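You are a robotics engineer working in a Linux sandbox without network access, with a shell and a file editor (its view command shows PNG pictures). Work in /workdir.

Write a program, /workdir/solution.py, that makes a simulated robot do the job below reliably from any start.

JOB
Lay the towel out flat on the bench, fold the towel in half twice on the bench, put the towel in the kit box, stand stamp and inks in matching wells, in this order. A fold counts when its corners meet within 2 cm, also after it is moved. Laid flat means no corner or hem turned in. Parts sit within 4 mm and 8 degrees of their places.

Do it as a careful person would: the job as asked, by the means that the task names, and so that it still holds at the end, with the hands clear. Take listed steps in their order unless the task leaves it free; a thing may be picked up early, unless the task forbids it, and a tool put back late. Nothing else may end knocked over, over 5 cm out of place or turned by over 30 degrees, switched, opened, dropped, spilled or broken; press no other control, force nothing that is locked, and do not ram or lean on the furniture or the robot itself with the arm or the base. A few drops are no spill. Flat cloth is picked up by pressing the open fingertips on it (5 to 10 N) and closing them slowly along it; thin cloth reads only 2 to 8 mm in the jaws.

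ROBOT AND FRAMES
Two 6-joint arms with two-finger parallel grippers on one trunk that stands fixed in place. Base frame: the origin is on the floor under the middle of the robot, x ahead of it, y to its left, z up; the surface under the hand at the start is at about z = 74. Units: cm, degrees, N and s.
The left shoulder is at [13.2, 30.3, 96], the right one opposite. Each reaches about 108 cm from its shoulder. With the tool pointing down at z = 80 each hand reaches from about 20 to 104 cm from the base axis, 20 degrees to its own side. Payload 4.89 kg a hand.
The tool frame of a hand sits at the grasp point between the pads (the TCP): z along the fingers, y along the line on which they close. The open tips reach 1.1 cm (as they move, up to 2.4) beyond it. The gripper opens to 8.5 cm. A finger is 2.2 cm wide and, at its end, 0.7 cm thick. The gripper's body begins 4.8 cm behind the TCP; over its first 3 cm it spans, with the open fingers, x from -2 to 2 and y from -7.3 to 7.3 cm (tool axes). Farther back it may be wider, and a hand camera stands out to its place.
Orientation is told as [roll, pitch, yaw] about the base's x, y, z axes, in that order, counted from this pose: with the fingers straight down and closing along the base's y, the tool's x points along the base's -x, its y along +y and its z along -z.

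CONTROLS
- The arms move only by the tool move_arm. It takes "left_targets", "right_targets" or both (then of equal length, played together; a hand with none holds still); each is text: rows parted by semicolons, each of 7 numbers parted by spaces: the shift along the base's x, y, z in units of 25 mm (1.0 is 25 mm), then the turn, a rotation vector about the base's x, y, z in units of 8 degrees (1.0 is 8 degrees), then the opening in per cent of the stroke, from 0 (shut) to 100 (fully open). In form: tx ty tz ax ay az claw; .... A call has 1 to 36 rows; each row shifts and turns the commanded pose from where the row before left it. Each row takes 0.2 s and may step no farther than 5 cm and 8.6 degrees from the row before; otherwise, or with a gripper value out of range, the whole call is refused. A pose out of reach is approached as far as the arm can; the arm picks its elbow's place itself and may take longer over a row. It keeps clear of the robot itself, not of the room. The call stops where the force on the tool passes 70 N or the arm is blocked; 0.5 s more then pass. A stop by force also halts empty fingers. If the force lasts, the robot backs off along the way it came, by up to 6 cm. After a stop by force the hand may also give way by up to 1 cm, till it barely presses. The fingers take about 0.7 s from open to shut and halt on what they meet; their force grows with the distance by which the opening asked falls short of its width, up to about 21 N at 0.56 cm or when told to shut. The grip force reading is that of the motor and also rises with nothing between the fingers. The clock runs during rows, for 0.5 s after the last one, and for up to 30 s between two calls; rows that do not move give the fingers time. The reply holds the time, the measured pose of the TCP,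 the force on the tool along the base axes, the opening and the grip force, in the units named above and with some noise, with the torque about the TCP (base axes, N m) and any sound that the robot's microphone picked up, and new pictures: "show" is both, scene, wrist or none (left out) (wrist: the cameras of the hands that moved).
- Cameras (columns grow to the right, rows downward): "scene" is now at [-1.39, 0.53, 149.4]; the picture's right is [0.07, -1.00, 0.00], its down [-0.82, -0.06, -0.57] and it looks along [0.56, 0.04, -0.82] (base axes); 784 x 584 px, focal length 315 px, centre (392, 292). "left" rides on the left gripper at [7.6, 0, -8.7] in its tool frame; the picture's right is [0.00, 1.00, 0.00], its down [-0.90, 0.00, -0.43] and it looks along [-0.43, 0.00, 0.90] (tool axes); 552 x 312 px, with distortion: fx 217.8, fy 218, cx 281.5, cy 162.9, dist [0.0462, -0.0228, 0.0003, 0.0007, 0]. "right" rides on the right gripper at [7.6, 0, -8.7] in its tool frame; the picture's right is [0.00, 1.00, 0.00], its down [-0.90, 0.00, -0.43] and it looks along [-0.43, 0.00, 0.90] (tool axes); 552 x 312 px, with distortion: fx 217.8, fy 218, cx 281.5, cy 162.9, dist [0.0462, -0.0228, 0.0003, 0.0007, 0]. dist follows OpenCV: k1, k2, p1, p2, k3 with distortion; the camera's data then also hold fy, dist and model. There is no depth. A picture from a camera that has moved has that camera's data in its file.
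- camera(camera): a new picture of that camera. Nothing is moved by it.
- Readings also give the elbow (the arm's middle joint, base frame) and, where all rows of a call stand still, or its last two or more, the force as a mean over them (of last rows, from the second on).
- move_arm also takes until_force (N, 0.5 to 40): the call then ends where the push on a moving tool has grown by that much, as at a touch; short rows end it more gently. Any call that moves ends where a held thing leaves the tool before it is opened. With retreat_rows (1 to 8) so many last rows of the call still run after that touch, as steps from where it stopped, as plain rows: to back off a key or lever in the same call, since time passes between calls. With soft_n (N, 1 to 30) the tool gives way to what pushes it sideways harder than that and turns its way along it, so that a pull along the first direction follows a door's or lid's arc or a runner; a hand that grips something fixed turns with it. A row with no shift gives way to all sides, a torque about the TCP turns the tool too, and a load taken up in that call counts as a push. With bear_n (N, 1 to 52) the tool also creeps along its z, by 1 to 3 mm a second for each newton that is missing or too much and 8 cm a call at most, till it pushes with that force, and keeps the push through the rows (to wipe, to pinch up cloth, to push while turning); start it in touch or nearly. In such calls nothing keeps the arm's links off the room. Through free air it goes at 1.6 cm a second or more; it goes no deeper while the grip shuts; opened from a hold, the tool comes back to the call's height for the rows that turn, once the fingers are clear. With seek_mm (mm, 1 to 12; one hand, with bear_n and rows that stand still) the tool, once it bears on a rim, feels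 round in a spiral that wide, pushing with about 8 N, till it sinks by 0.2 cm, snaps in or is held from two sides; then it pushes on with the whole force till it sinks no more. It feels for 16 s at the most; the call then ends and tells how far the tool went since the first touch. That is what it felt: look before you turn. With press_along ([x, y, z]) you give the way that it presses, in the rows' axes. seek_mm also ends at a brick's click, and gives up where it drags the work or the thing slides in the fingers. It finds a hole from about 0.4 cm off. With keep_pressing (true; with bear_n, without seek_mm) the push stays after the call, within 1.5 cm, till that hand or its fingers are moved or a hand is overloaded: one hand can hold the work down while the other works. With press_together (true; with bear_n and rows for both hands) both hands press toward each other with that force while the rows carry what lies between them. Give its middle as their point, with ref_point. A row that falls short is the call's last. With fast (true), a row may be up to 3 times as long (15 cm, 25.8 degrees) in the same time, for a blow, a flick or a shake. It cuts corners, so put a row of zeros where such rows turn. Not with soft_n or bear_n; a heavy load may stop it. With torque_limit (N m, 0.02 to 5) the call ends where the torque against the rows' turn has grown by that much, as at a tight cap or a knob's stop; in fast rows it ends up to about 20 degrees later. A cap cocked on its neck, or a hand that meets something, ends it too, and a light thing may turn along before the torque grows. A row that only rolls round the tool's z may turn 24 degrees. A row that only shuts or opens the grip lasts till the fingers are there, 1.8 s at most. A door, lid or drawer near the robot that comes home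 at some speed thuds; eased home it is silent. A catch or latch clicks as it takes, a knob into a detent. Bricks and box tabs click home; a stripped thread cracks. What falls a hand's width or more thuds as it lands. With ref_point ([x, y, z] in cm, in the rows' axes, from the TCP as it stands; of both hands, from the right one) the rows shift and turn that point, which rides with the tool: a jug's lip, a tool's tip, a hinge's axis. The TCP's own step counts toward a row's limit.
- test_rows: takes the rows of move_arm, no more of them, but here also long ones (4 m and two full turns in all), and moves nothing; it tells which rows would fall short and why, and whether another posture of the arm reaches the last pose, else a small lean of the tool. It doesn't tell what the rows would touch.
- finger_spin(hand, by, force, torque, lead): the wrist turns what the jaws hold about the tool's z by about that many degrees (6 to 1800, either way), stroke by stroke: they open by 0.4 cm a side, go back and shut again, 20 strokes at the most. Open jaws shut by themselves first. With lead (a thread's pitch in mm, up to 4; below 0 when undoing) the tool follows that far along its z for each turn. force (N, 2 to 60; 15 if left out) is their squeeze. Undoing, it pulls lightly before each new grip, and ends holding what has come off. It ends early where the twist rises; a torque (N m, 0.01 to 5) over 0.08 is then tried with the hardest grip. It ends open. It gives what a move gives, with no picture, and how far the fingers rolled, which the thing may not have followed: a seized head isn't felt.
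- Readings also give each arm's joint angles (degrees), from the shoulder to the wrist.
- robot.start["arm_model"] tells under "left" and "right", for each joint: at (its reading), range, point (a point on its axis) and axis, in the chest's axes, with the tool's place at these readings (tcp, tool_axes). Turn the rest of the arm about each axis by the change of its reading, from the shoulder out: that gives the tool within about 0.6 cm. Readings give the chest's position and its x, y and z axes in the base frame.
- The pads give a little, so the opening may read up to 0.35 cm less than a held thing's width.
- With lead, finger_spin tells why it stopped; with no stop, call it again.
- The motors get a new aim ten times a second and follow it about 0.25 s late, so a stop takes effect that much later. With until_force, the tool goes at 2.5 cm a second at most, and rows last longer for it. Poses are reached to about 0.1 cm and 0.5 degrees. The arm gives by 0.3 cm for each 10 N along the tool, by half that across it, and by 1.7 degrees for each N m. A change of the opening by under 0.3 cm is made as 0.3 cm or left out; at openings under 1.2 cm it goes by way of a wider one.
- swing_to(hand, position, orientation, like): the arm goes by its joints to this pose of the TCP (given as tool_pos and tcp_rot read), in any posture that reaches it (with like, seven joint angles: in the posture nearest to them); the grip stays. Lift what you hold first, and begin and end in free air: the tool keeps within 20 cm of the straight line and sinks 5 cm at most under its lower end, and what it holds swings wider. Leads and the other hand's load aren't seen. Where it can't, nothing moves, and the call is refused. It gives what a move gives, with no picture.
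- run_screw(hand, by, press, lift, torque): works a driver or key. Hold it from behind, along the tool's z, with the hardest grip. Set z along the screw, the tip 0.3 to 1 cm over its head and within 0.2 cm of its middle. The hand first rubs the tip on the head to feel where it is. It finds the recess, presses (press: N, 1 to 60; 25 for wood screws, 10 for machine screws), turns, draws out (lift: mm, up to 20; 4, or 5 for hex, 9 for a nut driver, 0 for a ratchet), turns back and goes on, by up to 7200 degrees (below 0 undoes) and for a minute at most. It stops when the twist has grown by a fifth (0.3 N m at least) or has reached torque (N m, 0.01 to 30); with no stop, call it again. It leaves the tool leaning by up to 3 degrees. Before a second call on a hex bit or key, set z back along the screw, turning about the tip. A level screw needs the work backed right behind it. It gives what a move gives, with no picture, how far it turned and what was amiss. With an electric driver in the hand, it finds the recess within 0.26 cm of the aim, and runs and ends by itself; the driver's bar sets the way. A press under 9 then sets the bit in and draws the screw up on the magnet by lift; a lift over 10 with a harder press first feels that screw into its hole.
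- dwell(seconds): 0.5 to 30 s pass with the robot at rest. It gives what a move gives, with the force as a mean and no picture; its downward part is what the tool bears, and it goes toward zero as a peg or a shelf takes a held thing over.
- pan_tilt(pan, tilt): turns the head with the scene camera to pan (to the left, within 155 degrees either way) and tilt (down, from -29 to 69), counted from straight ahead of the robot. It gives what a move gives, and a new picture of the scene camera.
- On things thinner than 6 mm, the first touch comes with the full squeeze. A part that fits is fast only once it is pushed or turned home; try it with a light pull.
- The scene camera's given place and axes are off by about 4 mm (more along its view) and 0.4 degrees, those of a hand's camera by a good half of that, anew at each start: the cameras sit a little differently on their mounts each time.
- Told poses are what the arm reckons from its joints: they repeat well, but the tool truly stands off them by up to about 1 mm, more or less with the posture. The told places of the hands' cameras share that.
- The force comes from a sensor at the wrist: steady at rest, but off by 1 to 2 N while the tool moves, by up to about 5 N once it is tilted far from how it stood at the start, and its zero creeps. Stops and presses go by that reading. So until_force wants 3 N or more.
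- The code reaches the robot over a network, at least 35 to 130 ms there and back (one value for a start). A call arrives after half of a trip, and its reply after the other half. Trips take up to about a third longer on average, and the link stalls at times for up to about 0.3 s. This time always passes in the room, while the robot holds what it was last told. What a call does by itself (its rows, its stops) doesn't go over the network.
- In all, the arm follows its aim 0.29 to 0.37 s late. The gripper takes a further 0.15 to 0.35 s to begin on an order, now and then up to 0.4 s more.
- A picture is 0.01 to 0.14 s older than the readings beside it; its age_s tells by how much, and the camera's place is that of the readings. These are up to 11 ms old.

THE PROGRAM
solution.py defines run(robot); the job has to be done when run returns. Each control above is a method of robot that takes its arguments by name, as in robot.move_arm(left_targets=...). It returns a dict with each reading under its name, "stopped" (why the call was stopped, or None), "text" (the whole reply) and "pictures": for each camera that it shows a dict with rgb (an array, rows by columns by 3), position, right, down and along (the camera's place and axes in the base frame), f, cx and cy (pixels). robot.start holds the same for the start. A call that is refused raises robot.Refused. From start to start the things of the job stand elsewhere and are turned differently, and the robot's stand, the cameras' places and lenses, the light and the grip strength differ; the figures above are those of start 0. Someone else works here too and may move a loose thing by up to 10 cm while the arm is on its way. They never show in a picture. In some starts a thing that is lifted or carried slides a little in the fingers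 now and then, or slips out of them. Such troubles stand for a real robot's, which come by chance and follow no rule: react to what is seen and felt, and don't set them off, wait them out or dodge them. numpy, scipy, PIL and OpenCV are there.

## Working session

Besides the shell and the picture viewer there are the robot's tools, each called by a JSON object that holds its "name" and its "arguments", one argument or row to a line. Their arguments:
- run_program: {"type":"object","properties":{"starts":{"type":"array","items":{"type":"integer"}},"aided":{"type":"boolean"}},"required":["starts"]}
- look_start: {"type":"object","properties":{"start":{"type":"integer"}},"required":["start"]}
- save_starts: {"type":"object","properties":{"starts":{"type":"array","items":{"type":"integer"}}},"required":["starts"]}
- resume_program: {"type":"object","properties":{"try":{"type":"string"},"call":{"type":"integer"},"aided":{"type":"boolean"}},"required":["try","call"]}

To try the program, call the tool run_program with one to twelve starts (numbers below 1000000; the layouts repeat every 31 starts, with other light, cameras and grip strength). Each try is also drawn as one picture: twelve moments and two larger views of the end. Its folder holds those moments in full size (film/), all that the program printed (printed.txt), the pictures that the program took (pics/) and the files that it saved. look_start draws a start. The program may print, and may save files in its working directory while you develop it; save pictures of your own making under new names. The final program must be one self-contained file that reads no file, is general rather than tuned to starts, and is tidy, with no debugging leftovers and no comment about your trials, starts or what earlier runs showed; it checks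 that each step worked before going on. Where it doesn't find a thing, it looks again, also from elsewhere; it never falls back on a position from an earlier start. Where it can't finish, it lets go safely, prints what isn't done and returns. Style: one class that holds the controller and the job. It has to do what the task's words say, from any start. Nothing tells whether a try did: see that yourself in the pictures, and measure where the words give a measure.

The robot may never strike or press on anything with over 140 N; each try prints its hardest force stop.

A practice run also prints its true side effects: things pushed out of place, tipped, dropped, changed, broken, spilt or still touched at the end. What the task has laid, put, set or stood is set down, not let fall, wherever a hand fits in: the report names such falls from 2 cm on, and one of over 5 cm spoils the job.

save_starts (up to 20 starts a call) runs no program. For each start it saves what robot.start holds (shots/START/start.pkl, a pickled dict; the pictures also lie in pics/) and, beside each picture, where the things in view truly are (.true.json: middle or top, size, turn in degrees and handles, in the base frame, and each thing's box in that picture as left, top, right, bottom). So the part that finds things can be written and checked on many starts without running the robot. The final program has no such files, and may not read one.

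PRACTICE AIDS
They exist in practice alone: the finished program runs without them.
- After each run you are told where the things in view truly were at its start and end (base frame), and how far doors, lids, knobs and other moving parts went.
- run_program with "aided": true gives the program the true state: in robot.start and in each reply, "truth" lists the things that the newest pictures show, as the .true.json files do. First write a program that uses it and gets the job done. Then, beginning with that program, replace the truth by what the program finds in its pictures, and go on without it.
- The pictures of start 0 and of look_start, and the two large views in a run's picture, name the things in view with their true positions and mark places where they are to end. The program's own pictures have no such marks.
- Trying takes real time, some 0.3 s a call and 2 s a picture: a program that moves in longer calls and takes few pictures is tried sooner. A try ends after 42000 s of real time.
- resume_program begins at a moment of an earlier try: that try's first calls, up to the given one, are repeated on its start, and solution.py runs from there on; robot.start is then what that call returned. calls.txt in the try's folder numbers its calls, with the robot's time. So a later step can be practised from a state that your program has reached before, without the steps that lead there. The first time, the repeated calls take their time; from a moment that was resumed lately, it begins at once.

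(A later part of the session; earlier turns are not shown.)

{"name": "resume_program", "arguments": {
  "try": "134_start187",
  "call": 142,
  "aided": true
}}

```text
start 187: the program ran to its end; ended at 441 s after 57 calls; force stops 0; side effects: towel is still touched; picture: runs/138_start187/film.png
truly, at the start (base frame, cm): towel middle [75.6, 25.4, 76.8], its own corners [[71.7, 38.5, 74.1], [82.8, 27.7, 74.1], [62.9, 14.8, 74.1], [74.1, 34.4, 78.4]], 15% lying open; bench top [82.3, -29.5, 74.0], turned -90.0 degrees; kit box top [58.8, -21.2, 74.5], turned -90.0 degrees; dot stamp middle [59.9, -47.3, 77.6], turned -177.0 degrees; red ink pot middle [66.5, -47.0, 76.9], turned -87.0 degrees; yellow ink pot middle [53.4, -47.7, 76.9], turned -87.0 degrees; green ink pot middle [46.8, -48.0, 76.9], turned -87.0 degrees; blue ink pot middle [73.1, -46.6, 76.9], turned -87.0 degrees; kit box middle [58.8, -24.5, 75.8], turned -90.0 degrees; ink tray middle [59.9, -47.3, 74.5], turned -87.0 degrees
truly, at the end (base frame, cm): towel middle [48.9, 18.4, 74.6], its own corners [[39.3, 36.2, 74.0], [40.1, -2.0, 74.1], [38.8, -0.1, 74.1], [40.8, 40.4, 74.5]], 46% lying open; bench top [82.3, -29.5, 74.0], turned -90.0 degrees; kit box top [58.8, -21.2, 74.5], turned -90.0 degrees; kit box middle [58.8, -24.5, 75.8], turned -90.0 degrees
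edge 8.639749108812182 -8.58537929850406 17.27537803509187 8.240495181067669 0.13059848878600888
f2.start 5 len  0.4 -0.1  0.1 -0.2 out  0.2  0.0 -0.0  0.1 at 23.6 16.1 z  0.2  0.0  0.0  0.4 | 47.8/47.8 | top 0.8 w 8.47 8.51
T 0 0.5 7 4.6 rim -1.30 w 0.44 0.44 z 74.33 14
T -8 0.2 7 4.6 rim -1.30 w 0.4 0.4 z 74.33 24
T 8 0.7 21 4.6 rim -1.30 w 0.4 0.4 z 74.59 34
T -15 0.5 7 6.2 rim 2.50 w 0.47 0.44 z 74.35 44
T 15 1.1 21 4.6 rim 2.27 w 0.25 0.21 z 74.59 54
EXC RuntimeError: a hand is caught in the towel
```

```bash
cd /workdir; python3 dev/zoom.py 138:18[3-9]_l,19?_l,2??_l
```

```text
(no output)
```

View /workdir/tmp/a.png

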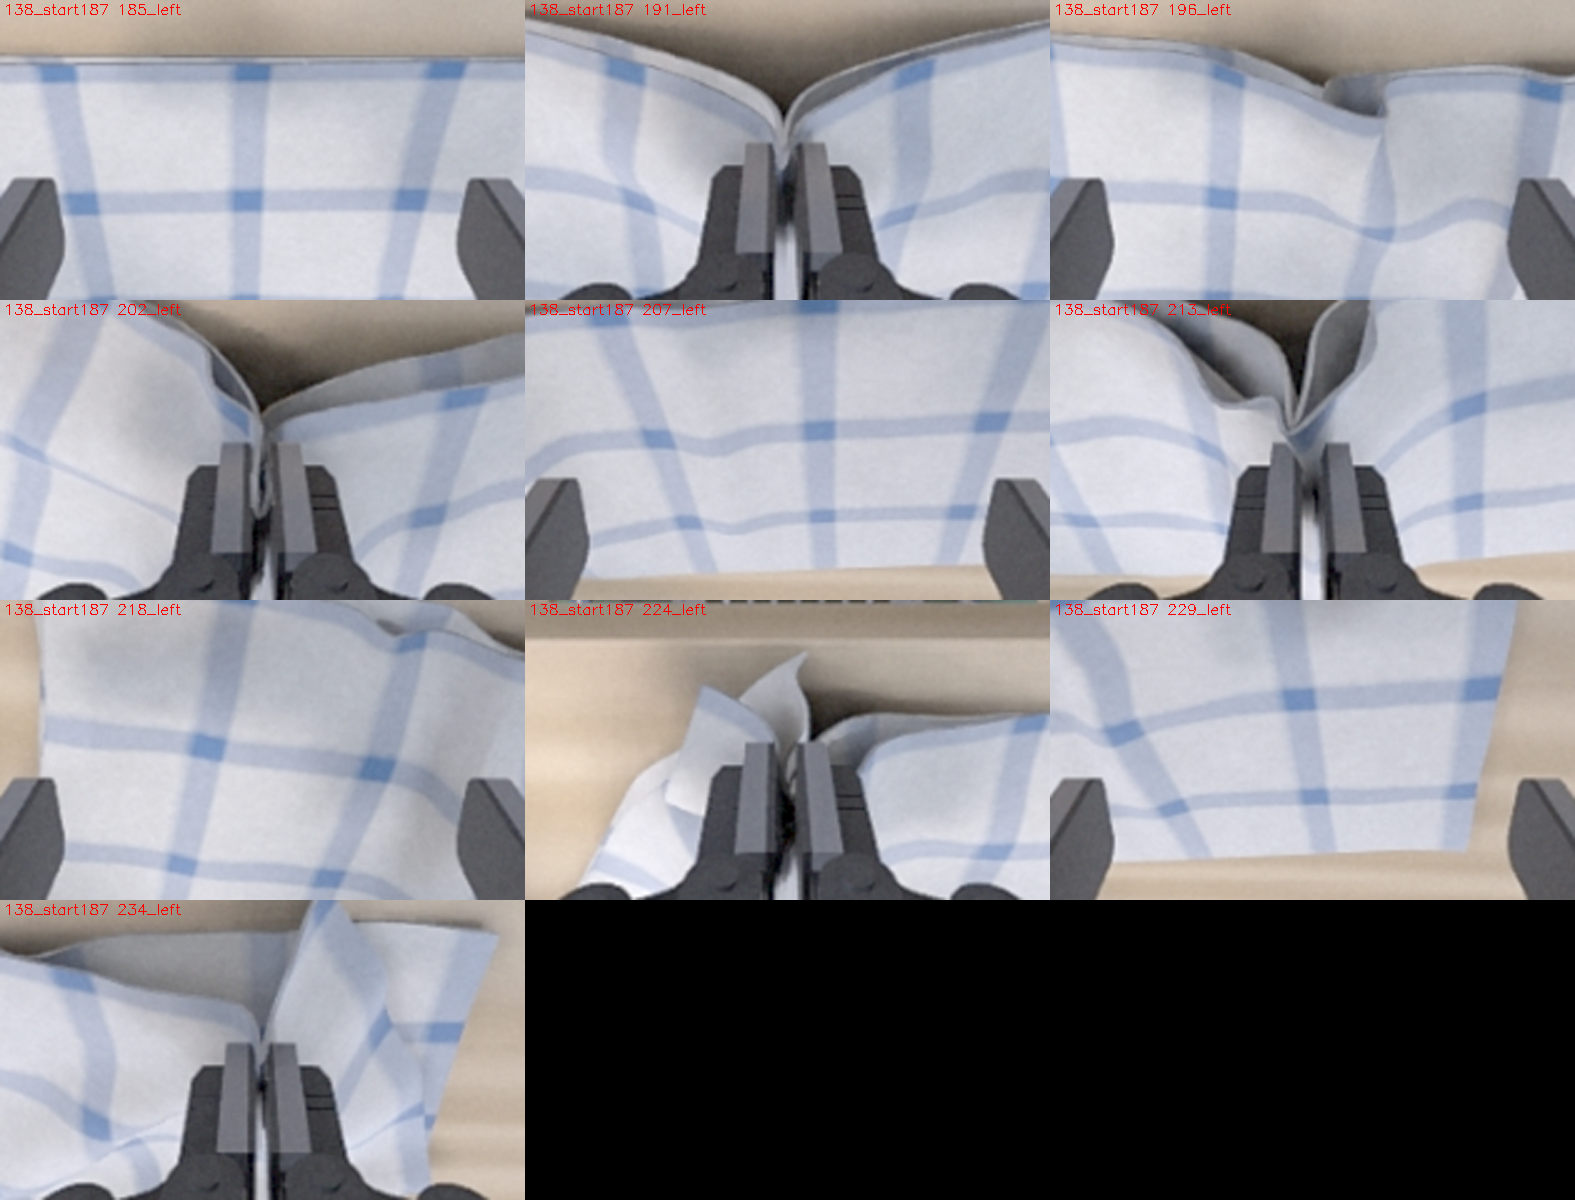

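```bash
cd /workdir && python3 - <<'E'
s=open('dev/q.py').read()
s=s.replace("    around('carry'","""    def un(h,op): j.picture(h); j.stroke({h:0*way},op,8,(2,6,1)); up(h,2.5); j.picture(h); K()
    around('carry'""")
open('dev/q.py','w').write(s)
E
bash dev/q.sh "over(b); ga(b); un(b,5.2); ga(b,5.6); un(b,6.2); ga(b); over(a); ga(a); fly()" "INSET=.7; GRIP_INSET=1.3"; cat src/20_see.py src/40_towel_see.py
```

```text
23:54:47
    # ------------------------------------------------------------------ cameras

    def picture(self, camera):
        return self.prepared(camera, self.call("camera", camera=camera)["pictures"][camera])

    def prepared(self, camera, raw):
        """A picture with its corrected camera, and a mask of the pixels that aren't robot."""
        axes = np.array([raw["right"], raw["down"], raw["along"]], float)
        picture = SimpleNamespace(
            rgb=self.balanced(raw["rgb"], self.wood_seen[camera]), axes=axes,
            position=np.asarray(raw["position"]) + self.mount_error[camera] @ axes,
            focal=np.array([raw["f"], raw.get("fy", raw["f"])]),
            centre=np.array([raw["cx"], raw["cy"]]) - 0.5, dist=raw.get("dist", np.zeros(5)))
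        picture.clear = np.ones(picture.rgb.shape[:2], np.uint8)
        ball = self.unit([point for point in np.ndindex(3, 3, 3) if point != (1, 1, 1)]
                         - np.ones(3))
        for hand in HANDS:
            if hand == camera:
                solids = self.own_fingers(hand)
            else:
                solids = [sphere[:3] + 1.25 * sphere[3] * ball
                          for sphere in self.body(hand, self.pose(hand), self.width(hand))]
            for solid in solids:
                pixels = self.project(picture, solid)
                pixels = pixels[np.isfinite(pixels).all(axis=1)].astype(np.int32)
                if len(pixels) > 2:
                    cv2.fillConvexPoly(picture.clear, cv2.convexHull(pixels), 0)
        return picture

    def balanced(self, rgb, earlier):
        """The picture with its colour cast taken out, so that wood always looks alike.

        `earlier` collects how the wood looked to this camera, to tell it from the walls.
        """
        rgb = np.array(rgb, np.float32)
        red, green, blue = np.moveaxis(rgb, -1, 0)
        unclipped = green * np.minimum((green + 4) / (blue + 4), 1.2)
        red += np.clip((red - 240) / 12, 0, 1) * np.maximum(unclipped - red, 0)
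        some = rgb[::3, ::3].reshape(-1, 3)
        warmth = self.warmth(some)
        least = max(self.warmth(np.median(earlier, axis=0)) - 0.13, 0.16) if earlier else 0.16
        wood = some[(warmth > least) & (warmth < 0.62) & (some[:, 1] > 70)]
        if len(wood) > 600:
            earlier.append(160 * np.median(wood / wood[:, 1:2], axis=0))
        return rgb * np.float32(160 * WOOD / earlier[-1]) if earlier else rgb

    def own_fingers(self, hand):
        """Corner points of convex solids that cover a hand's fingers, for its own camera."""
        pose, half = self.pose(hand), self.width(hand) / 2
        short = self.shortening(2 * half)
        pad = [(half - 0.25, short - 0.25), (half + 1.2, short - 0.25),
               (half - 0.25, short + 4), (half + 2.0, short + 4)]
        link = [(half - 0.8, short + 3.5), (3.0 + 1.28 * half, short + 4.5 - 0.3 * half), (half + 4.2, 9), (-0.1, 9)]
        return [pose[:3] + self.turn_of(pose).apply([(x, sign * y, z) for y, z in outline
                                                     for x in (-depth, depth)])
                for sign in (-1, 1) for outline, depth in ((pad, 1.3), (link, 2.1))]

    @staticmethod
    def project(picture, points):
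        """Pixels of base-frame points; NaN for those far outside the view."""
        local = (np.asarray(points, float) - picture.position) @ picture.axes.T
        depth = np.where(local[..., 2] > 0.5, local[..., 2], np.nan)
        x, y = local[..., 0] / depth, local[..., 1] / depth
        k1, k2, p1, p2, k3 = picture.dist
        r = np.minimum(x * x + y * y, 2.6)
        gain = 1 + r * (k1 + r * (k2 + r * k3))
        bent = np.stack([x * gain + 2 * p1 * x * y + p2 * (r + 2 * x * x),
                         y * gain + 2 * p2 * x * y + p1 * (r + 2 * y * y)], axis=-1)
        return picture.centre + picture.focal * np.clip(bent, -30, 30)

    def sample(self, picture, points):
        """The colours that a picture shows at a 2-D array of points, and which it really sees."""
        pixels = np.nan_to_num(self.project(picture, points), nan=-9.0).astype(np.float32)
        rgb = cv2.remap(picture.rgb, pixels, None, cv2.INTER_LINEAR, borderMode=cv2.BORDER_REPLICATE)
        return rgb, cv2.remap(picture.clear, pixels, None, cv2.INTER_NEAREST) > 0

    @staticmethod
    def grid(bounds, cell, z):
        """A level raster of points: rows run along x and columns along y."""
        x, y = np.mgrid[bounds[0]:bounds[1]:cell, bounds[2]:bounds[3]:cell]
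        return SimpleNamespace(origin=np.array([bounds[0], bounds[2]]), cell=cell,
                               points=np.dstack([x, y, np.full_like(x, z)]))

    def grid_around(self, point, half, cell, z):
        return self.grid((point[0] - half, point[0] + half, point[1] - half, point[1] + half),
                         cell, z)

    @staticmethod
    def read(grid, layer, points):
        """Values of a raster at base-frame points."""
        index = (np.asarray(points)[..., :2] - grid.origin) / grid.cell
        values = ndimage.map_coordinates(layer, index.reshape(-1, 2).T, order=1, mode="nearest")
        return values.reshape(index.shape[:-1])

    @staticmethod
    def warmth(rgb):
        """Red over blue, in logs: high on wood, near zero on the towel, below it on stripes."""
        return np.log((rgb[..., 0] + 4.0) / (rgb[..., 2] + 4.0))

    @staticmethod
    def ink_strength(rgb, ink):
        """How strongly each pixel shows an ink's colour; above zero counts as that colour."""
        red, green, blue = np.moveaxis(np.log(rgb + 12.0), -1, 0)
        return {"red": np.minimum(red - green - 0.36, 1.5 * (red - green) - (red - blue) - 0.05),
                "yellow": np.minimum(2 * green - blue - red - 0.18, red - green + 0.12),
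                "green": np.minimum(green - red - 0.09, 3 * (green - blue) - 0.15),
                "blue": np.minimum(blue - red - 0.25, 3 * (blue - green) - 0.3)}[ink]

    @staticmethod
    def disc(radius):
        return cv2.getStructuringElement(cv2.MORPH_ELLIPSE, (2 * radius + 1, 2 * radius + 1))

    def tidied(self, mask, opened, closed=0):
        mask = cv2.morphologyEx(mask.astype(np.uint8), cv2.MORPH_CLOSE, self.disc(closed))
        return cv2.morphologyEx(mask, cv2.MORPH_OPEN, self.disc(opened)) > 0

    @staticmethod
    def largest(mask, weight=None):
        labels, count = ndimage.label(mask)
        if not count:
            return np.zeros(mask.shape, bool)
        sizes = ndimage.sum(mask if weight is None else weight, labels, range(1, count + 1))
        return labels == 1 + np.argmax(sizes)

    def fingertip_pixels(self, picture):
        """Middle column, spacing and top row of the wide-open fingertips; None if unclear."""
        found = []
        for sign in (-1, 1):
            column, row = (picture.centre + [76 * sign, 38]).astype(int)
            patch = picture.rgb[row - 25:row + 40, column - 30:column + 30]
            shade = cv2.GaussianBlur(1.6 * patch[..., 0] - patch[..., 2], (0, 0), 0.7)
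            shade = cv2.resize(shade, None, fx=4, fy=4, interpolation=cv2.INTER_CUBIC)
            dark = self.largest(self.tidied(shade < np.percentile(shade, [10, 70]).mean(), 4))
            x, y, wide, _ = cv2.boundingRect(dark.astype(np.uint8))
            found.append((column - 30.5 + (x + wide * (sign < 0)) / 4, row - 25.5 + y / 4, y))
        (u0, v0, top0), (u1, v1, top1) = found
        if abs(v0 - v1) > 1.6 or abs(u1 - u0 - 151) > 12 or min(top0, top1) < 8:
            return None
        return (u0 + u1) / 2, u1 - u0, (v0 + v1) / 2

    def calibrate(self, hand, pictures):
        """Find how a hand's camera sits on its mount from where it sees its own fingertips."""
        seen = [tips for tips in map(self.fingertip_pixels, pictures) if tips]
        if not seen:
            return
        column, spacing, row = np.median(seen, axis=0)
        focal, centre = pictures[0].focal, pictures[0].centre
        depth = STROKE * focal[0] / spacing
        self.mount_error[hand] = np.array([(centre[0] - column) / focal[0] * depth,
                                           1.76 - (row - centre[1]) / focal[1] * (depth - 0.6),
                                           12.25 - depth])

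    def viewpoint(self, hand, target, distance, yaws):
        """The most upright pose whose camera has the target in view, clear of the fingers."""
        outward = self.unit(target[:2] - self.arms[hand].base[:2])
        for lean in range(0, 75, 3):
            for yaw in yaws:
                pose = self.at(target, 0.0, yaw, lean * outward)
                sight, mount = self.turn_of(pose).apply([[0.15, 0, -0.99], CAMERA_MOUNT])
                pose[:3] = np.append(target[:2], BENCH_Z) - distance * sight - mount
                pose[2] = max(pose[2], BENCH_Z + 9)
                if self.comfortable(hand, pose):
                    return pose
        return pose

    # ------------------------------------------------------------------ seeing the towel

    def cloth_layers(self, picture):
        """The picture repainted in three layers: what is not wood, what surely is, and the stripes."""
        rgb = cv2.GaussianBlur(picture.rgb, (0, 0), 0.9)
        warmth = self.warmth(rgb)
        calm = cv2.GaussianBlur(warmth, (0, 0), 1.0)
        wood = ndimage.binary_erosion(calm > WOOD_WARMTH - 0.11)
        seeds = np.int32(wood + 2 * ndimage.binary_erosion(calm < WOOD_WARMTH - 0.28))
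        relief = np.dstack([100 + 350 * warmth, 120 * np.log(rgb[..., 2] + 30) - 430, 0 * warmth])
        labels = cv2.watershed(np.uint8(np.clip(relief, 0, 255)), seeds)[1:-1, 1:-1]
        cloth = np.pad((labels == 2) + 0.5 * (labels < 0), 1, mode="edge")
        layers = np.float32(np.dstack([cloth, wood, np.log(picture.rgb[..., 0] + 10)]))
        return self.changed(picture, rgb=layers)

    def silhouette(self, pictures, near, half, cell):
        """The towel's outline from above, and where it runs out of sight; None if it isn't seen."""
        grid = self.grid_around(near, half, cell, BENCH_Z + 0.25)
        inside = self.on_bench(grid.points)
        cloth, weights, weave = 0.0, 0.0, 0.0
        for picture in pictures:
            layers, valid = self.sample(self.cloth_layers(picture), grid.points)
            top = np.uint8(inside > 3.5)
            wood = cv2.findNonZero(np.uint8(valid & (layers[..., 1] > 0.5) & (inside > -4)))
            if wood is not None:
                cv2.fillConvexPoly(top, cv2.convexHull(wood), 1)
            ray = grid.points - picture.position
            weight = valid * ray[..., 2] ** 4 / (ray ** 2).sum(axis=2) ** 4
            cloth += weight * layers[..., 0] * top
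            weights += weight
            weave += weight * self.weave_of(layers, cell)
        mask = ndimage.binary_fill_holes(self.largest(self.tidied(cloth > 0.5 * weights, 1, 1)))
        area = mask.sum() * cell ** 2
        if area < 0.7 * half:
            return None
        contour = max(cv2.findContours(np.uint8(mask), cv2.RETR_EXTERNAL, cv2.CHAIN_APPROX_NONE)[0],
                      key=len)[:, 0, ::-1]
        outline = self.evened(grid.origin + cell * contour)
        unseen = np.pad(weights[1:-1, 1:-1] == 0, 1, constant_values=True)
        unseen = np.float32(ndimage.binary_dilation(unseen, iterations=4))
        return SimpleNamespace(outline=outline, cut=self.read(grid, unseen, outline) > 0, area=area,
                               centre=grid.points[mask][:, :2].mean(axis=0), grid=grid,
                               pictures=pictures,
                               weave=ndimage.gaussian_filter(weave, 1.5 / cell))

    def weave_of(self, layers, cell):
        """Which way the stripes run, as complex numbers whose phase is four times their angle."""
        slope = np.dstack(np.gradient(cv2.GaussianBlur(layers[..., 2], (0, 0), 0.2 / cell))) @ [1, 1j]
        within = cv2.erode(np.uint8(layers[..., 0] > 0.5), self.disc(round(0.9 / cell)))
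        return within * abs(slope) * np.exp(4j * np.angle(slope))

    def runs_with_weave(self, shape, start, end):
        """Near 1 if the stripes beside a line follow it all the way, as by an uncovered hem."""
        line, aside = np.linspace(start, end, 24)[3:-3], self.leftward(self.unit(end - start))
        weave = self.read(shape.grid, shape.weave, [line + 2.5 * aside, line - 2.5 * aside])
        agreement = weave * np.exp(-4j * np.radians(self.heading(end - start)))
        return float((agreement.real / (abs(weave) + 0.03 * abs(weave).max() + 1e-30)).mean(axis=1).max())

    @staticmethod
    def evened(contour):
        """A closed contour, smoothed, running anticlockwise in even steps."""
        if cv2.contourArea(np.float32(contour), oriented=True) < 0:
            contour = contour[::-1]
        contour = ndimage.gaussian_filter1d(contour, 1.0, axis=0, mode="wrap")
        contour = np.vstack([contour, contour[0]])
        way = np.concatenate([[0], np.cumsum(np.linalg.norm(np.diff(contour, axis=0), axis=1))])
        steps = np.arange(0, way[-1], OUTLINE_STEP)
        return np.column_stack([np.interp(steps, way, column) for column in contour.T])

    def tips_of(self, shape):
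        """The points of an outline, each with its outward way and how like a corner it is."""
        def arms(length):
            count = round(length / OUTLINE_STEP)
            return (self.unit(np.roll(shape.outline, sign * count, axis=0) - shape.outline)
                    for sign in (1, -1))

        def angles(length):
            back, on = arms(length)
            return np.degrees(np.arctan2(*back.T[::-1]) - np.arctan2(*on.T[::-1])) % 360

        angle = (angles(1.4) + angles(3.0)) / 2
        out = self.unit(np.subtract(*arms(3.0)) @ [[0, 1], [-1, 0]])
        span = round(5 / OUTLINE_STEP)
        peaks = ((angle == ndimage.minimum_filter1d(angle, span, mode="wrap")) & (angle < 160)
                 & ~ndimage.maximum_filter1d(shape.cut, span, mode="wrap"))
        return [SimpleNamespace(point=shape.outline[i], out=out[i], angle=angle[i], hem=None,
                                blunt=np.clip((0.6 * angle[i] + 0.4 * wide - 100) / 25, 0, 3))
                for i, wide in zip(np.flatnonzero(peaks), angles(8.0)[peaks])]

    def look_at(self, target, distance, yaws=(-90, 0, 90)):
        """A picture of a place on the bench, by the left hand unless that is far from it."""
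        spans = {hand: self.gap(target, self.arms[hand].base) for hand in HANDS}
        hand = "left" if 30 < spans["left"] < max(85, spans["right"] + 8) else "right"
        self.travel({hand: self.viewpoint(hand, target, distance, yaws)}, opening=STROKE)
        return self.picture(hand)

    def find_towel(self, distance=52):
        """The whole outline of the towel, from as many pictures as that takes."""
        near = self.towel_near
        for _ in range(2):
            pictures, target = [], near + [0.0, (distance - 36) / 2]
            for _ in range(4):
                pictures.append(self.look_at(target, distance))
                shape = self.silhouette(pictures, near, 55, 0.15)
                if shape is None or shape.cut.sum() < 4:
                    break
                hidden = shape.outline[shape.cut]
                worst = max(hidden, key=lambda p: min(self.gap(p, one.position) for one in pictures))
                target = 0.7 * worst + 0.3 * shape.centre
            if shape is not None:
                self.towel_near = shape.centre
                return shape
            near = self.map_room().towel
        raise RuntimeError("the towel was not found")

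    def overhead(self, hand, point, yaw):
        """The pose whose camera stands straight above a point, or as nearly as the arm allows."""
        outward = self.unit(point - self.arms[hand].base[:2])
        for strain in range(50):
            pose = self.at(point, 0.0, yaw, 3 * min(strain, 12) * outward)
            pose[:3] = np.append(point - max(strain - 12, 0) * outward, BENCH_Z + 25)
            pose[:3] -= self.turn_of(pose).apply(CAMERA_MOUNT)
            if self.posture(hand, pose).spare > 1.2:
                break
        return pose

    def scan(self, shape):
        """An outline seen anew from above its corners, where raised cloth can't hide a gap."""
        pictures, hands_at = [], self.pose("left")[:2] + self.pose("right")[:2]
        for pair in sorted(self.corners_of(shape).values(),
                           key=lambda pair: self.gap(pair["left"].point + pair["right"].point, hands_at)):
            self.travel({hand: self.overhead(hand, corner.point + corner.aside, self.site.angle - 90 * SIDE[hand])
                         for hand, corner in pair.items()}, opening=STROKE)
            pictures += map(self.picture, HANDS)
        seen = self.silhouette(pictures, shape.centre, 40, 0.1)
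        if seen and not seen.cut.any():
            return seen
        shape = self.find_towel()
        return self.silhouette(pictures + shape.pictures, shape.centre, 40, 0.1) or shape

    def box_round(self, shape):
        """The rectangle along an outline's sides, anticlockwise from far left, and its flaws."""
        outline = shape.outline
        rough = self.evened_corners(cv2.boxPoints(cv2.minAreaRect(np.float32(outline))))
        sides = []
        for start, end in zip(rough, np.roll(rough, -1, axis=0)):
            along = self.unit(end - start)
            way, depth = ((outline - start) @ np.column_stack([along, self.leftward(along)])).T
            own = outline[(way > 3) & (way < self.gap(start, end) - 3) & (depth < depth.max() / 2)]
            if len(own) < 10:
                return None
            sides.append(cv2.fitLine(np.float32(own), cv2.DIST_HUBER, 0.2, 0.01, 0.01).reshape(2, 2))
        corners = np.array([self.crossing(sides[i - 1], sides[i]) for i in range(4)])
        far_left = (corners - shape.centre) @ (self.site.ahead + self.site.left)
        corners = np.roll(corners, -far_left.argmax(), axis=0)
        strays = [cv2.pointPolygonTest(np.float32(corners), tuple(point), True) for point in outline]
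        return SimpleNamespace(
            corners=corners, sides=np.linalg.norm(np.roll(corners, -1, axis=0) - corners, axis=1),
            missing=np.array([np.linalg.norm(outline - corner, axis=1).min() for corner in corners]),
            stray=np.abs(strays).max())

    @staticmethod
    def evened_corners(corners):
        return corners if cv2.contourArea(corners, oriented=True) > 0 else corners[::-1]

    @staticmethod
    def crossing(first, second):
        """Where two lines, each a direction and a point, meet."""
        way = np.linalg.lstsq(np.column_stack([first[0], -second[0]]), second[1] - first[1],
                              rcond=None)[0]
        return np.array(first[1] + way[0] * first[0], float)

    def corners_of(self, shape):
        """The corners of the rectangle round an outline, as tips by side and by hand."""
        box, corners = self.box_round(shape), {NEAR: {}, FAR: {}}
        if box is None:
            raise RuntimeError("the towel has lost its shape")
        for rank, (side, hand) in enumerate(((FAR, "left"), (NEAR, "left"),
                                             (NEAR, "right"), (FAR, "right"))):
            before, point, after = box.corners[(rank + np.arange(-1, 2)) % 4]
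            aside, ahead = self.unit(point - np.roll([before, after], rank, axis=0))
            corners[side][hand] = SimpleNamespace(point=point, aside=aside, ahead=ahead,
                                                  out=self.unit(aside + ahead), hem=None,
                                                  size=box.missing[rank])
        return corners

    def misfit(self, shape, deep, wide):
        """How far an outline is from a rectangle of this size on the site: in sides, in corners."""
        box = self.box_round(shape)
        if box is None:
            return np.inf, np.inf
        return abs(box.sides - [deep, wide, deep, wide]).max(), max(box.stray, box.missing.max())
```

{"name": "resume_program", "arguments": {
  "try": "134_start187",
  "call": 142,
  "aided": true
}}

```text
start 187: the program ran to its end; ended at 429 s after 43 calls; force stops 0; side effects: none; picture: runs/139_start187/film.png
truly, at the start (base frame, cm): towel middle [75.6, 25.4, 76.8], its own corners [[71.7, 38.5, 74.1], [82.8, 27.7, 74.1], [62.9, 14.8, 74.1], [74.1, 34.4, 78.4]], 15% lying open; bench top [82.3, -29.5, 74.0], turned -90.0 degrees; kit box top [58.8, -21.2, 74.5], turned -90.0 degrees; dot stamp middle [59.9, -47.3, 77.6], turned -177.0 degrees; red ink pot middle [66.5, -47.0, 76.9], turned -87.0 degrees; yellow ink pot middle [53.4, -47.7, 76.9], turned -87.0 degrees; green ink pot middle [46.8, -48.0, 76.9], turned -87.0 degrees; blue ink pot middle [73.1, -46.6, 76.9], turned -87.0 degrees; kit box middle [58.8, -24.5, 75.8], turned -90.0 degrees; ink tray middle [59.9, -47.3, 74.5], turned -87.0 degrees
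truly, at the end (base frame, cm): towel middle [55.4, 5.5, 74.5], its own corners [[43.7, 11.3, 74.1], [46.1, 15.1, 74.4], [44.0, 15.7, 74.1], [43.6, 10.4, 74.2]], 29% lying open; bench top [82.3, -29.5, 74.0], turned -90.0 degrees; kit box top [58.8, -21.2, 74.5], turned -90.0 degrees; dot stamp middle [59.9, -47.3, 77.6], turned -177.0 degrees; red ink pot middle [66.5, -47.0, 76.9], turned -87.0 degrees; yellow ink pot middle [53.4, -47.7, 76.9], turned -87.0 degrees; green ink pot middle [46.8, -48.0, 76.9], turned -87.0 degrees; blue ink pot middle [73.1, -46.6, 76.9], turned -87.0 degrees; kit box middle [58.8, -24.5, 75.8], turned -90.0 degrees; ink tray middle [59.9, -47.3, 74.5], turned -87.0 degrees
edge 8.639749108812182 -8.58537929850406 17.27537803509187 8.240495181067669 0.13059848878600888
f2.start 5 len  0.4 -0.1  0.1 -0.2 out  0.2  0.0 -0.0  0.1 at 23.6 16.4 z  0.2  0.0  0.0  0.4 | 47.8/47.8 | top 0.8 w 8.47 8.51
f2.pin 10 len  0.4  0.1 -0.1 -0.7 out  0.2 -0.2  0.2  0.5 at 21.7 18.6 z  0.2  0.0  0.0  0.3 | 43.6/43.6 | top 2.1 w 0.32 4.64
f2.pin 14 len  0.4  0.1 -0.1 -0.6 out  0.1 -0.2  0.2  0.5 at 21.7 18.6 z  0.2  0.0  0.0  0.4 | 43.7/43.7 | top 1.8 w 5.28 4.64
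f2.pin 17 len  0.3 -0.0  0.0 -0.5 out -0.0 -0.4  0.4  0.6 at 20.6 19.8 z  0.2  0.0  0.0  0.3 | 41.5/41.5 | top 2.8 w 0.47 4.64
f2.pin 21 len  0.2 -0.1  0.1 -0.4 out -0.1 -0.4  0.4  0.6 at 20.7 19.8 z  0.2  0.0  0.0  0.4 | 41.6/41.6 | top 2.5 w 6.23 4.64
f2.pin 24 len  0.4  0.1 -0.1 -0.8 out -0.1 -0.4  0.4  0.6 at 20.9 19.8 z  0.2  0.0  0.0  0.5 | 42.0/42.0 | top 3.2 w 0.44 4.64
f2.pin 28 len  0.4  0.1 -0.1 -0.8 out -0.1 -0.4  0.4  0.8 at 21.2 17.6 z  0.2  0.0  0.0  0.5 | 42.6/42.6 | top 3.0 w 0.44 0.36
f2.hang 32 len  0.1  0.4 -0.4 -2.3 out -1.9 -2.7  2.7  1.1 at 22.1 17.3 | 5.3/5.4 | top 25.4 w 0.44 0.32
f2.see 43 len  0.1  0.2 -0.2 -2.3 out -1.8 -2.7  2.6  2.1 at 21.7 17.7 z  0.0  0.1  0.0  0.3 | 5.3/5.3 | top 2.6 w 8.51 5.04
f2 43 sides 26.0 22.4 23.7 16.9 miss  1.6  0.7  3.0  0.0 stray 2.6 area 473 cut 0
EXC RuntimeError: truly bad
```

```bash
cd /workdir; ls runs/139*/pics | grep png | tr '\n' ' '
```

```text
176_right.png 177_scene.png 178_left.png 179_right.png 180_scene.png 181_scene.png 188_left.png 191_left.png 196_left.png 199_left.png 208_left.png 209_right.png 213_scene.png 215_scene.png 216_left.png 217_right.png 221_left.png 223_left.png 
```

```bash
cd /workdir && python3 dev/zoom.py 139:188_l,191_l,196_l,199_l,208_l,209_r; grep -E "stroke" runs/139_start187/log.txt | cut -c1-130
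```

```text
10 t347 r71 gather/stroke  l[44.0,19.0,74.3,0.2,7.3,-0.2] F[1.2,0.8,2.4] w0.32 
12 t351 r89 stroke  l[44.0,19.0,73.9,0.2,7.1,-0.3] F[0.5,0.5,7.0] w5.28 
17 t368 r150 gather/stroke  l[44.0,19.1,74.4,0.2,7.3,-0.1] F[2.1,1.2,8.6] w0.47 
19 t371 r160 stroke  l[43.9,19.0,73.7,0.2,7.1,0.1] F[0.2,0.4,7.6] w6.29 
24 t386 r203 gather/stroke  l[43.9,19.0,74.4,0.2,6.8,0.2] F[0.8,0.5,2.6] w0.44 
28 t402 r281 gather/stroke  r[59.2,19.2,74.1,180.1,-0.5,0.4] F[-1.4,0.9,9.8] w0.36 
```

View /workdir/tmp/a.png

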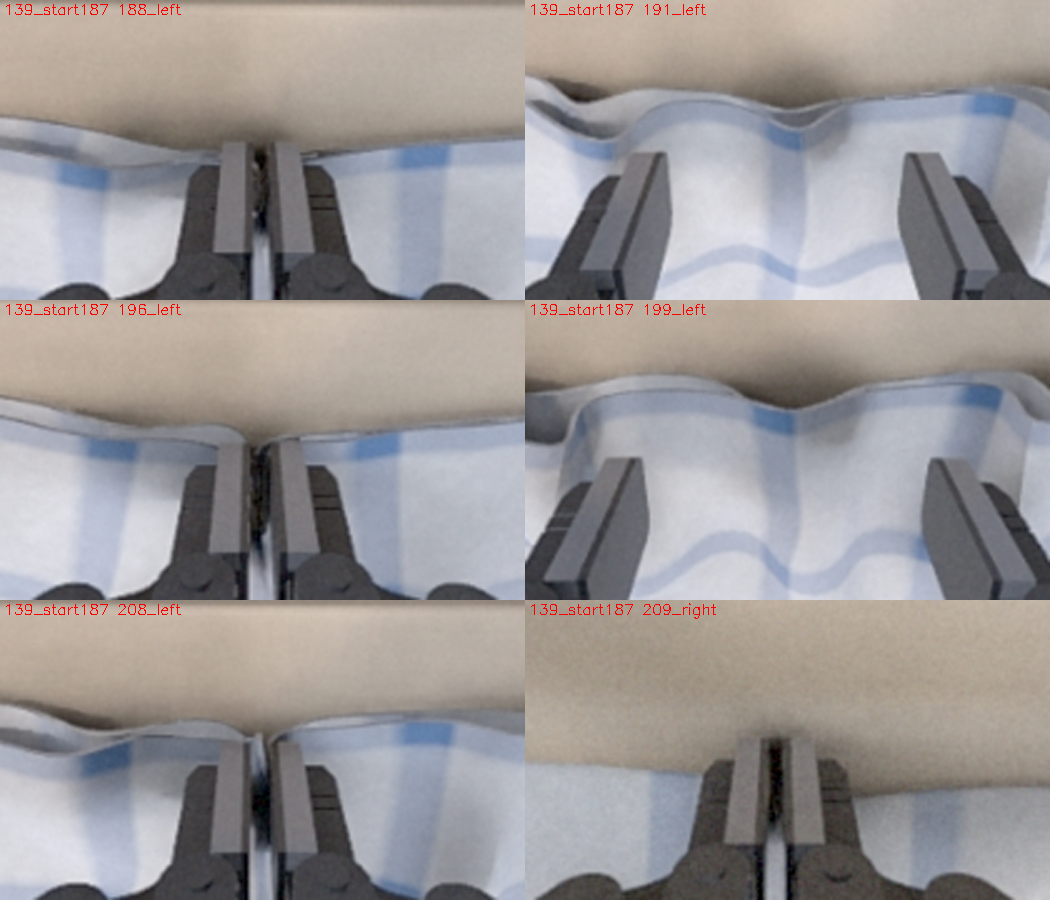

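```bash
cd /workdir && ls -d runs/133*; for d in runs/133*; do grep -E "blocked|ERR|passed|7[0-9] N" $d/log.txt | cut -c1-260 | sed "s/^/${d#runs/} /" | head -3; done; grep -hE "PLAN|@site" runs/133_start{111,115,109,122}/log.txt | cut -c1-150; cat src/30_survey.py | sed -n 95,210p
```

```text
runs/133_start100
runs/133_start104
runs/133_start106
runs/133_start108
runs/133_start109
runs/133_start111
runs/133_start115
runs/133_start120
runs/133_start122
runs/133_start94
runs/133_start95
runs/133_start97
133_start100 >> ERR 160 truly bad
133_start108 >> ERR 196 truly bad
133_start109 103 t254 r607 fold_lengthwise/lift_and_lay/release_ridge  l[102.1,14.4,84.4,-118.4,23.0,-11.3] F[-0.5,0.6,0.1] w1.83 r[84.0,-38.2,84.3,-118.7,-17.4,10.8] F[0.3,-0.4,0.3] w1.83 stopped in row 10 (right hand): the arm was blocked; the commanded pose is now the m
133_start109 >> ERR 155 truly bad
133_start109 >> ERR late
133_start111 174 t383 r849 lift_and_lay/fly/carry  l[29.7,-15.7,93.5,-90.4,-5.7,0.3] F[-0.7,-0.2,-0.8] w0.23 r[29.5,-59.0,93.6,-90.5,-11.4,0.1] F[-0.1,0.6,-0.7] w0.23 stopped in row 12 (right hand): the arm was blocked (forearm on something outside); the co
133_start111 >> ERR 174 stopped in row 12 (right hand): the arm was blocked (forearm on something outside); the commanded po
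133_start115 125 t286 r660 fly/draw_down/carry  l[36.2,-19.4,80.0,-90.2,-9.2,0.2] F[0.9,-1.4,-0.5] w0.29 r[36.0,-62.5,79.9,-89.7,-14.3,-0.1] F[0.5,0.1,1.4] w0.24 stopped in row 12 (right hand): the arm was blocked; the commanded pose is now the measure
133_start115 >> ERR 125 stopped in row 12 (right hand): the arm was blocked; the commanded pose is now the measured one
133_start115 >> ERR late
133_start120 >> ERR late
133_start122 138 t273 r570 lay_flat/put_down  l[59.6,19.2,76.1,-163.9,9.5,-33.8] F[-0.8,-2.2,0.4] w0.2 r[46.9,-36.6,77.5,136.2,4.1,-1.3] F[-1.6,2.9,7.3] w0.2 stopped in row 3 (right hand): the force on the tool passed its limit at 75 N (the reading
133_start94 >> ERR late
133_start95 >> ERR 166 truly bad
133_start95 >> ERR late
133_start97 >> ERR 299 truly bad
>> @site [87.  4.] 0.0
>> PLAN brink [86.6, 3.8, -0.4]>[47,-40,-1] c21.5 sense 1/0 span 42.8 drop 14.9 [-90,0,0,30] [-90,0,0,30]
>> @site [90. -3.] 0.0
>> PLAN brink [90.4, -3.2, 0.5]>[53,-41,0] c13.6 sense 1/0 span 42.7 drop 14.6 [-90,0,0,30] [-90,0,0,30]
>> @site [88.  3.] 0.0
>> PLAN swing [89.5, 2.9, 1.4]>[93,-12,-29] c26.5 sense 1/0 span 42.6 drop 14.7 [-90,0,0,-30] [-90,0,0,30]
>> PLAN swing [87.5, -8.7, 59.0]>[45,-15,179] c12.9 sense -1/-1 span 12.9 drop 18.3 [-90,-21,-12,-20] [90,-7,-7,-20]
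>> @site [66. -5.] 0.0
>> PLAN brink [66.6, -3.3, 0.4]>[59,-3,0] c2.7 sense 1/0 span 42.8 drop 14.7 [-90,0,0,30] [-90,0,0,30]
>> PLAN brink [52.8, -2.9, 90.1]>[63,-1,0] c6.2 sense -1/-1 span 11.2 drop 18.3 [90,7,7,-30] [-90,-14,-14,-30]
>> PLAN wall [62.1, -1.5, 7.3]>[56,-45,-178] c8.0 sense -1/1 span 13.2 drop 17.3 [-90,-7,-7,-10] [90,0,0,-30]
        return grid.points[best][:2] if match[best] > (0.45 if hollow else 0.62) else None

    def box_in(self, picture, near):
        """The kit box, placed by its rings or the pots in them; None unless three show."""
        low, high = (self.grid_around(near, 28, 0.1, z) for z in (WELL_Z, TRAY_Z + POT_HEIGHT - 0.4))
        rings = {rank: self.round_things(picture, high, ink, CAP_RADIUS, False) if ink in self.done
                 else self.round_things(picture, low, ink, RING_RADIUS, True)
                 for rank, ink in enumerate(INKS)}
        rings = {rank: ring for rank, ring in rings.items() if ring is not None}
        if len(rings) < 3:
            return None
        slope, first = np.polyfit(list(rings), list(rings.values()), 1)
        if (abs(np.linalg.norm(slope) - WELL_PITCH) > 0.3
                or any(self.gap(first + rank * slope, ring) > 0.4 for rank, ring in rings.items())):
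            return None
        along = -self.unit(slope)
        across = self.leftward(along)
        middle = first + 1.5 * slope
        wells = {ink: middle + (1.5 - rank) * WELL_PITCH * along for rank, ink in enumerate(INKS)}
        wells["stamp"] = wells["red"] + STAMP_PITCH * along
        centre = wells["yellow"] + 0.2 * along + 10.9 * across
        return SimpleNamespace(along=along, across=across, wells=wells, centre=centre,
                               bay=centre + 3.3 * across)

    def views_over(self, near):
        """Pictures of the bench round a point, by the right hand from one place after another."""
        for aside, distance, yaw in (((0, 0), 40, 90), ((0, -10), 50, 90), ((-6, 4), 46, 45),
                                     ((6, 10), 54, 90)):
            self.travel({"right": self.viewpoint("right", near + aside, distance, [yaw])})
            yield self.picture("right")

    def find_kit(self, near):
        """Place the box and the pots; the stamp is first looked for amid the pots."""
        for picture in self.views_over(near):
            self.box = self.box or self.box_in(picture, near)
            grid = self.grid_around(near, 32, 0.1, TRAY_Z + POT_HEIGHT)
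            for ink in INKS:
                cap = self.round_things(picture, grid, ink, CAP_RADIUS, False)
                if cap is not None:
                    self.parts.setdefault(ink, cap)
            if self.box and len(self.parts) == len(INKS):
                self.parts["stamp"] = np.median(list(self.parts.values()), axis=0)
                return
        raise RuntimeError("the kit box or a pot was not found")

    def find_box(self):
        near = self.box.wells["yellow"]
        for picture in self.views_over(near):
            box = self.box_in(picture, near)
            if box:
                self.box = box
                return
        raise RuntimeError("the kit box was not found")

    def depth_in_box(self, points):
        axes = np.column_stack([self.box.along, self.box.across])
        return BOX_HALF - np.abs((points[..., :2] - self.box.centre) @ axes).max(axis=-1)

    def depth_in_bay(self, points):
        axes = np.column_stack([self.box.along, self.box.across])
        return (BAY_HALVES - np.abs((points[..., :2] - self.box.bay) @ axes)).min(axis=-1)

    def mark_obstacles(self):
        """Add to the map how far each cell is from the box, the tray and other things."""
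        points = self.bench.grid.points[..., :2]
        taken = self.bench.clutter | (self.depth_in_box(points) > 0)
        pots = np.array(list(self.parts.values()))
        axes = np.linalg.svd(pots - pots.mean(axis=0))[2].T
        taken |= ((points @ axes > (pots @ axes).min(axis=0) - [2.8, 3.5])
                  & (points @ axes < (pots @ axes).max(axis=0) + [2.8, 3.5])).all(axis=2)
        self.bench.clear = self.bench.grid.cell * (ndimage.distance_transform_edt(~taken)
                                                   - ndimage.distance_transform_edt(taken))

    def clearance(self, points):
        return self.read(self.bench.grid, self.bench.clear, points)

    def on_bench(self, points):
        return self.read(self.bench.grid, self.bench.inside, points)

    def elbow_room(self, points):
        """How far a point on the bench is from other things, or from slipping off its edge."""
        return np.minimum(self.clearance(points), self.on_bench(points) + 1.2)

    def footing(self, points):
        """The least room round these points, if they are all on the bench or all in the bay."""
        return max(self.elbow_room(points).min(), self.depth_in_bay(points).min())

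    def choose_site(self):
        """The free part of the bench where both hands get at the spread towel best."""
        centres = self.bench.grid.points[::2, ::2, :2].reshape(-1, 2)
        centres = centres[np.minimum(self.clearance(centres), self.on_bench(centres)) > 16]
        if not len(centres):
            raise RuntimeError("there is no room to spread the towel")
        best = None
        for angle in range(-45, 46, 5):
            ahead, left = self.toward(angle), self.toward(angle + 90)
            outline = centres[:, None] + PATCH * [TOWEL_LONG, TOWEL_SHORT] @ [left, ahead]
            margins = [self.clearance(outline).min(axis=1) - 1.5,
                       self.on_bench(outline).min(axis=1) - 3.5,
                       self.bench.depth - (outline @ self.bench.back).max(axis=1) - 7.0]
            for hand in HANDS:
                side = centres + SIDE[hand] * (TOWEL_LONG / 2 - 1) * left
                near, far = (side + way * (TOWEL_SHORT / 2 - 1) * ahead for way in (-1, 1))
                x, y = (near - self.arms[hand].base[:2]).T
                margins += [self.clearance(near) - 4.0, 31 + 29 * SIDE[hand] * np.arctan2(y, x)]
                margins += [0.6 * (103.0 - np.linalg.norm(corner - self.arms[hand].base[:2], axis=1))
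                            for corner in (near, far)]
            score = -np.exp(-0.6 * np.array(margins)).sum(axis=0) - 1e-4 * abs(angle)
            if best is None or score.max() > best.score:
                best = SimpleNamespace(score=score.max(), centre=centres[score.argmax()],
                                       ahead=ahead, left=left, angle=float(angle))
        return best

    def on_site(self, ahead, left):
        return self.site.centre + ahead * self.site.ahead + left * self.site.left
```

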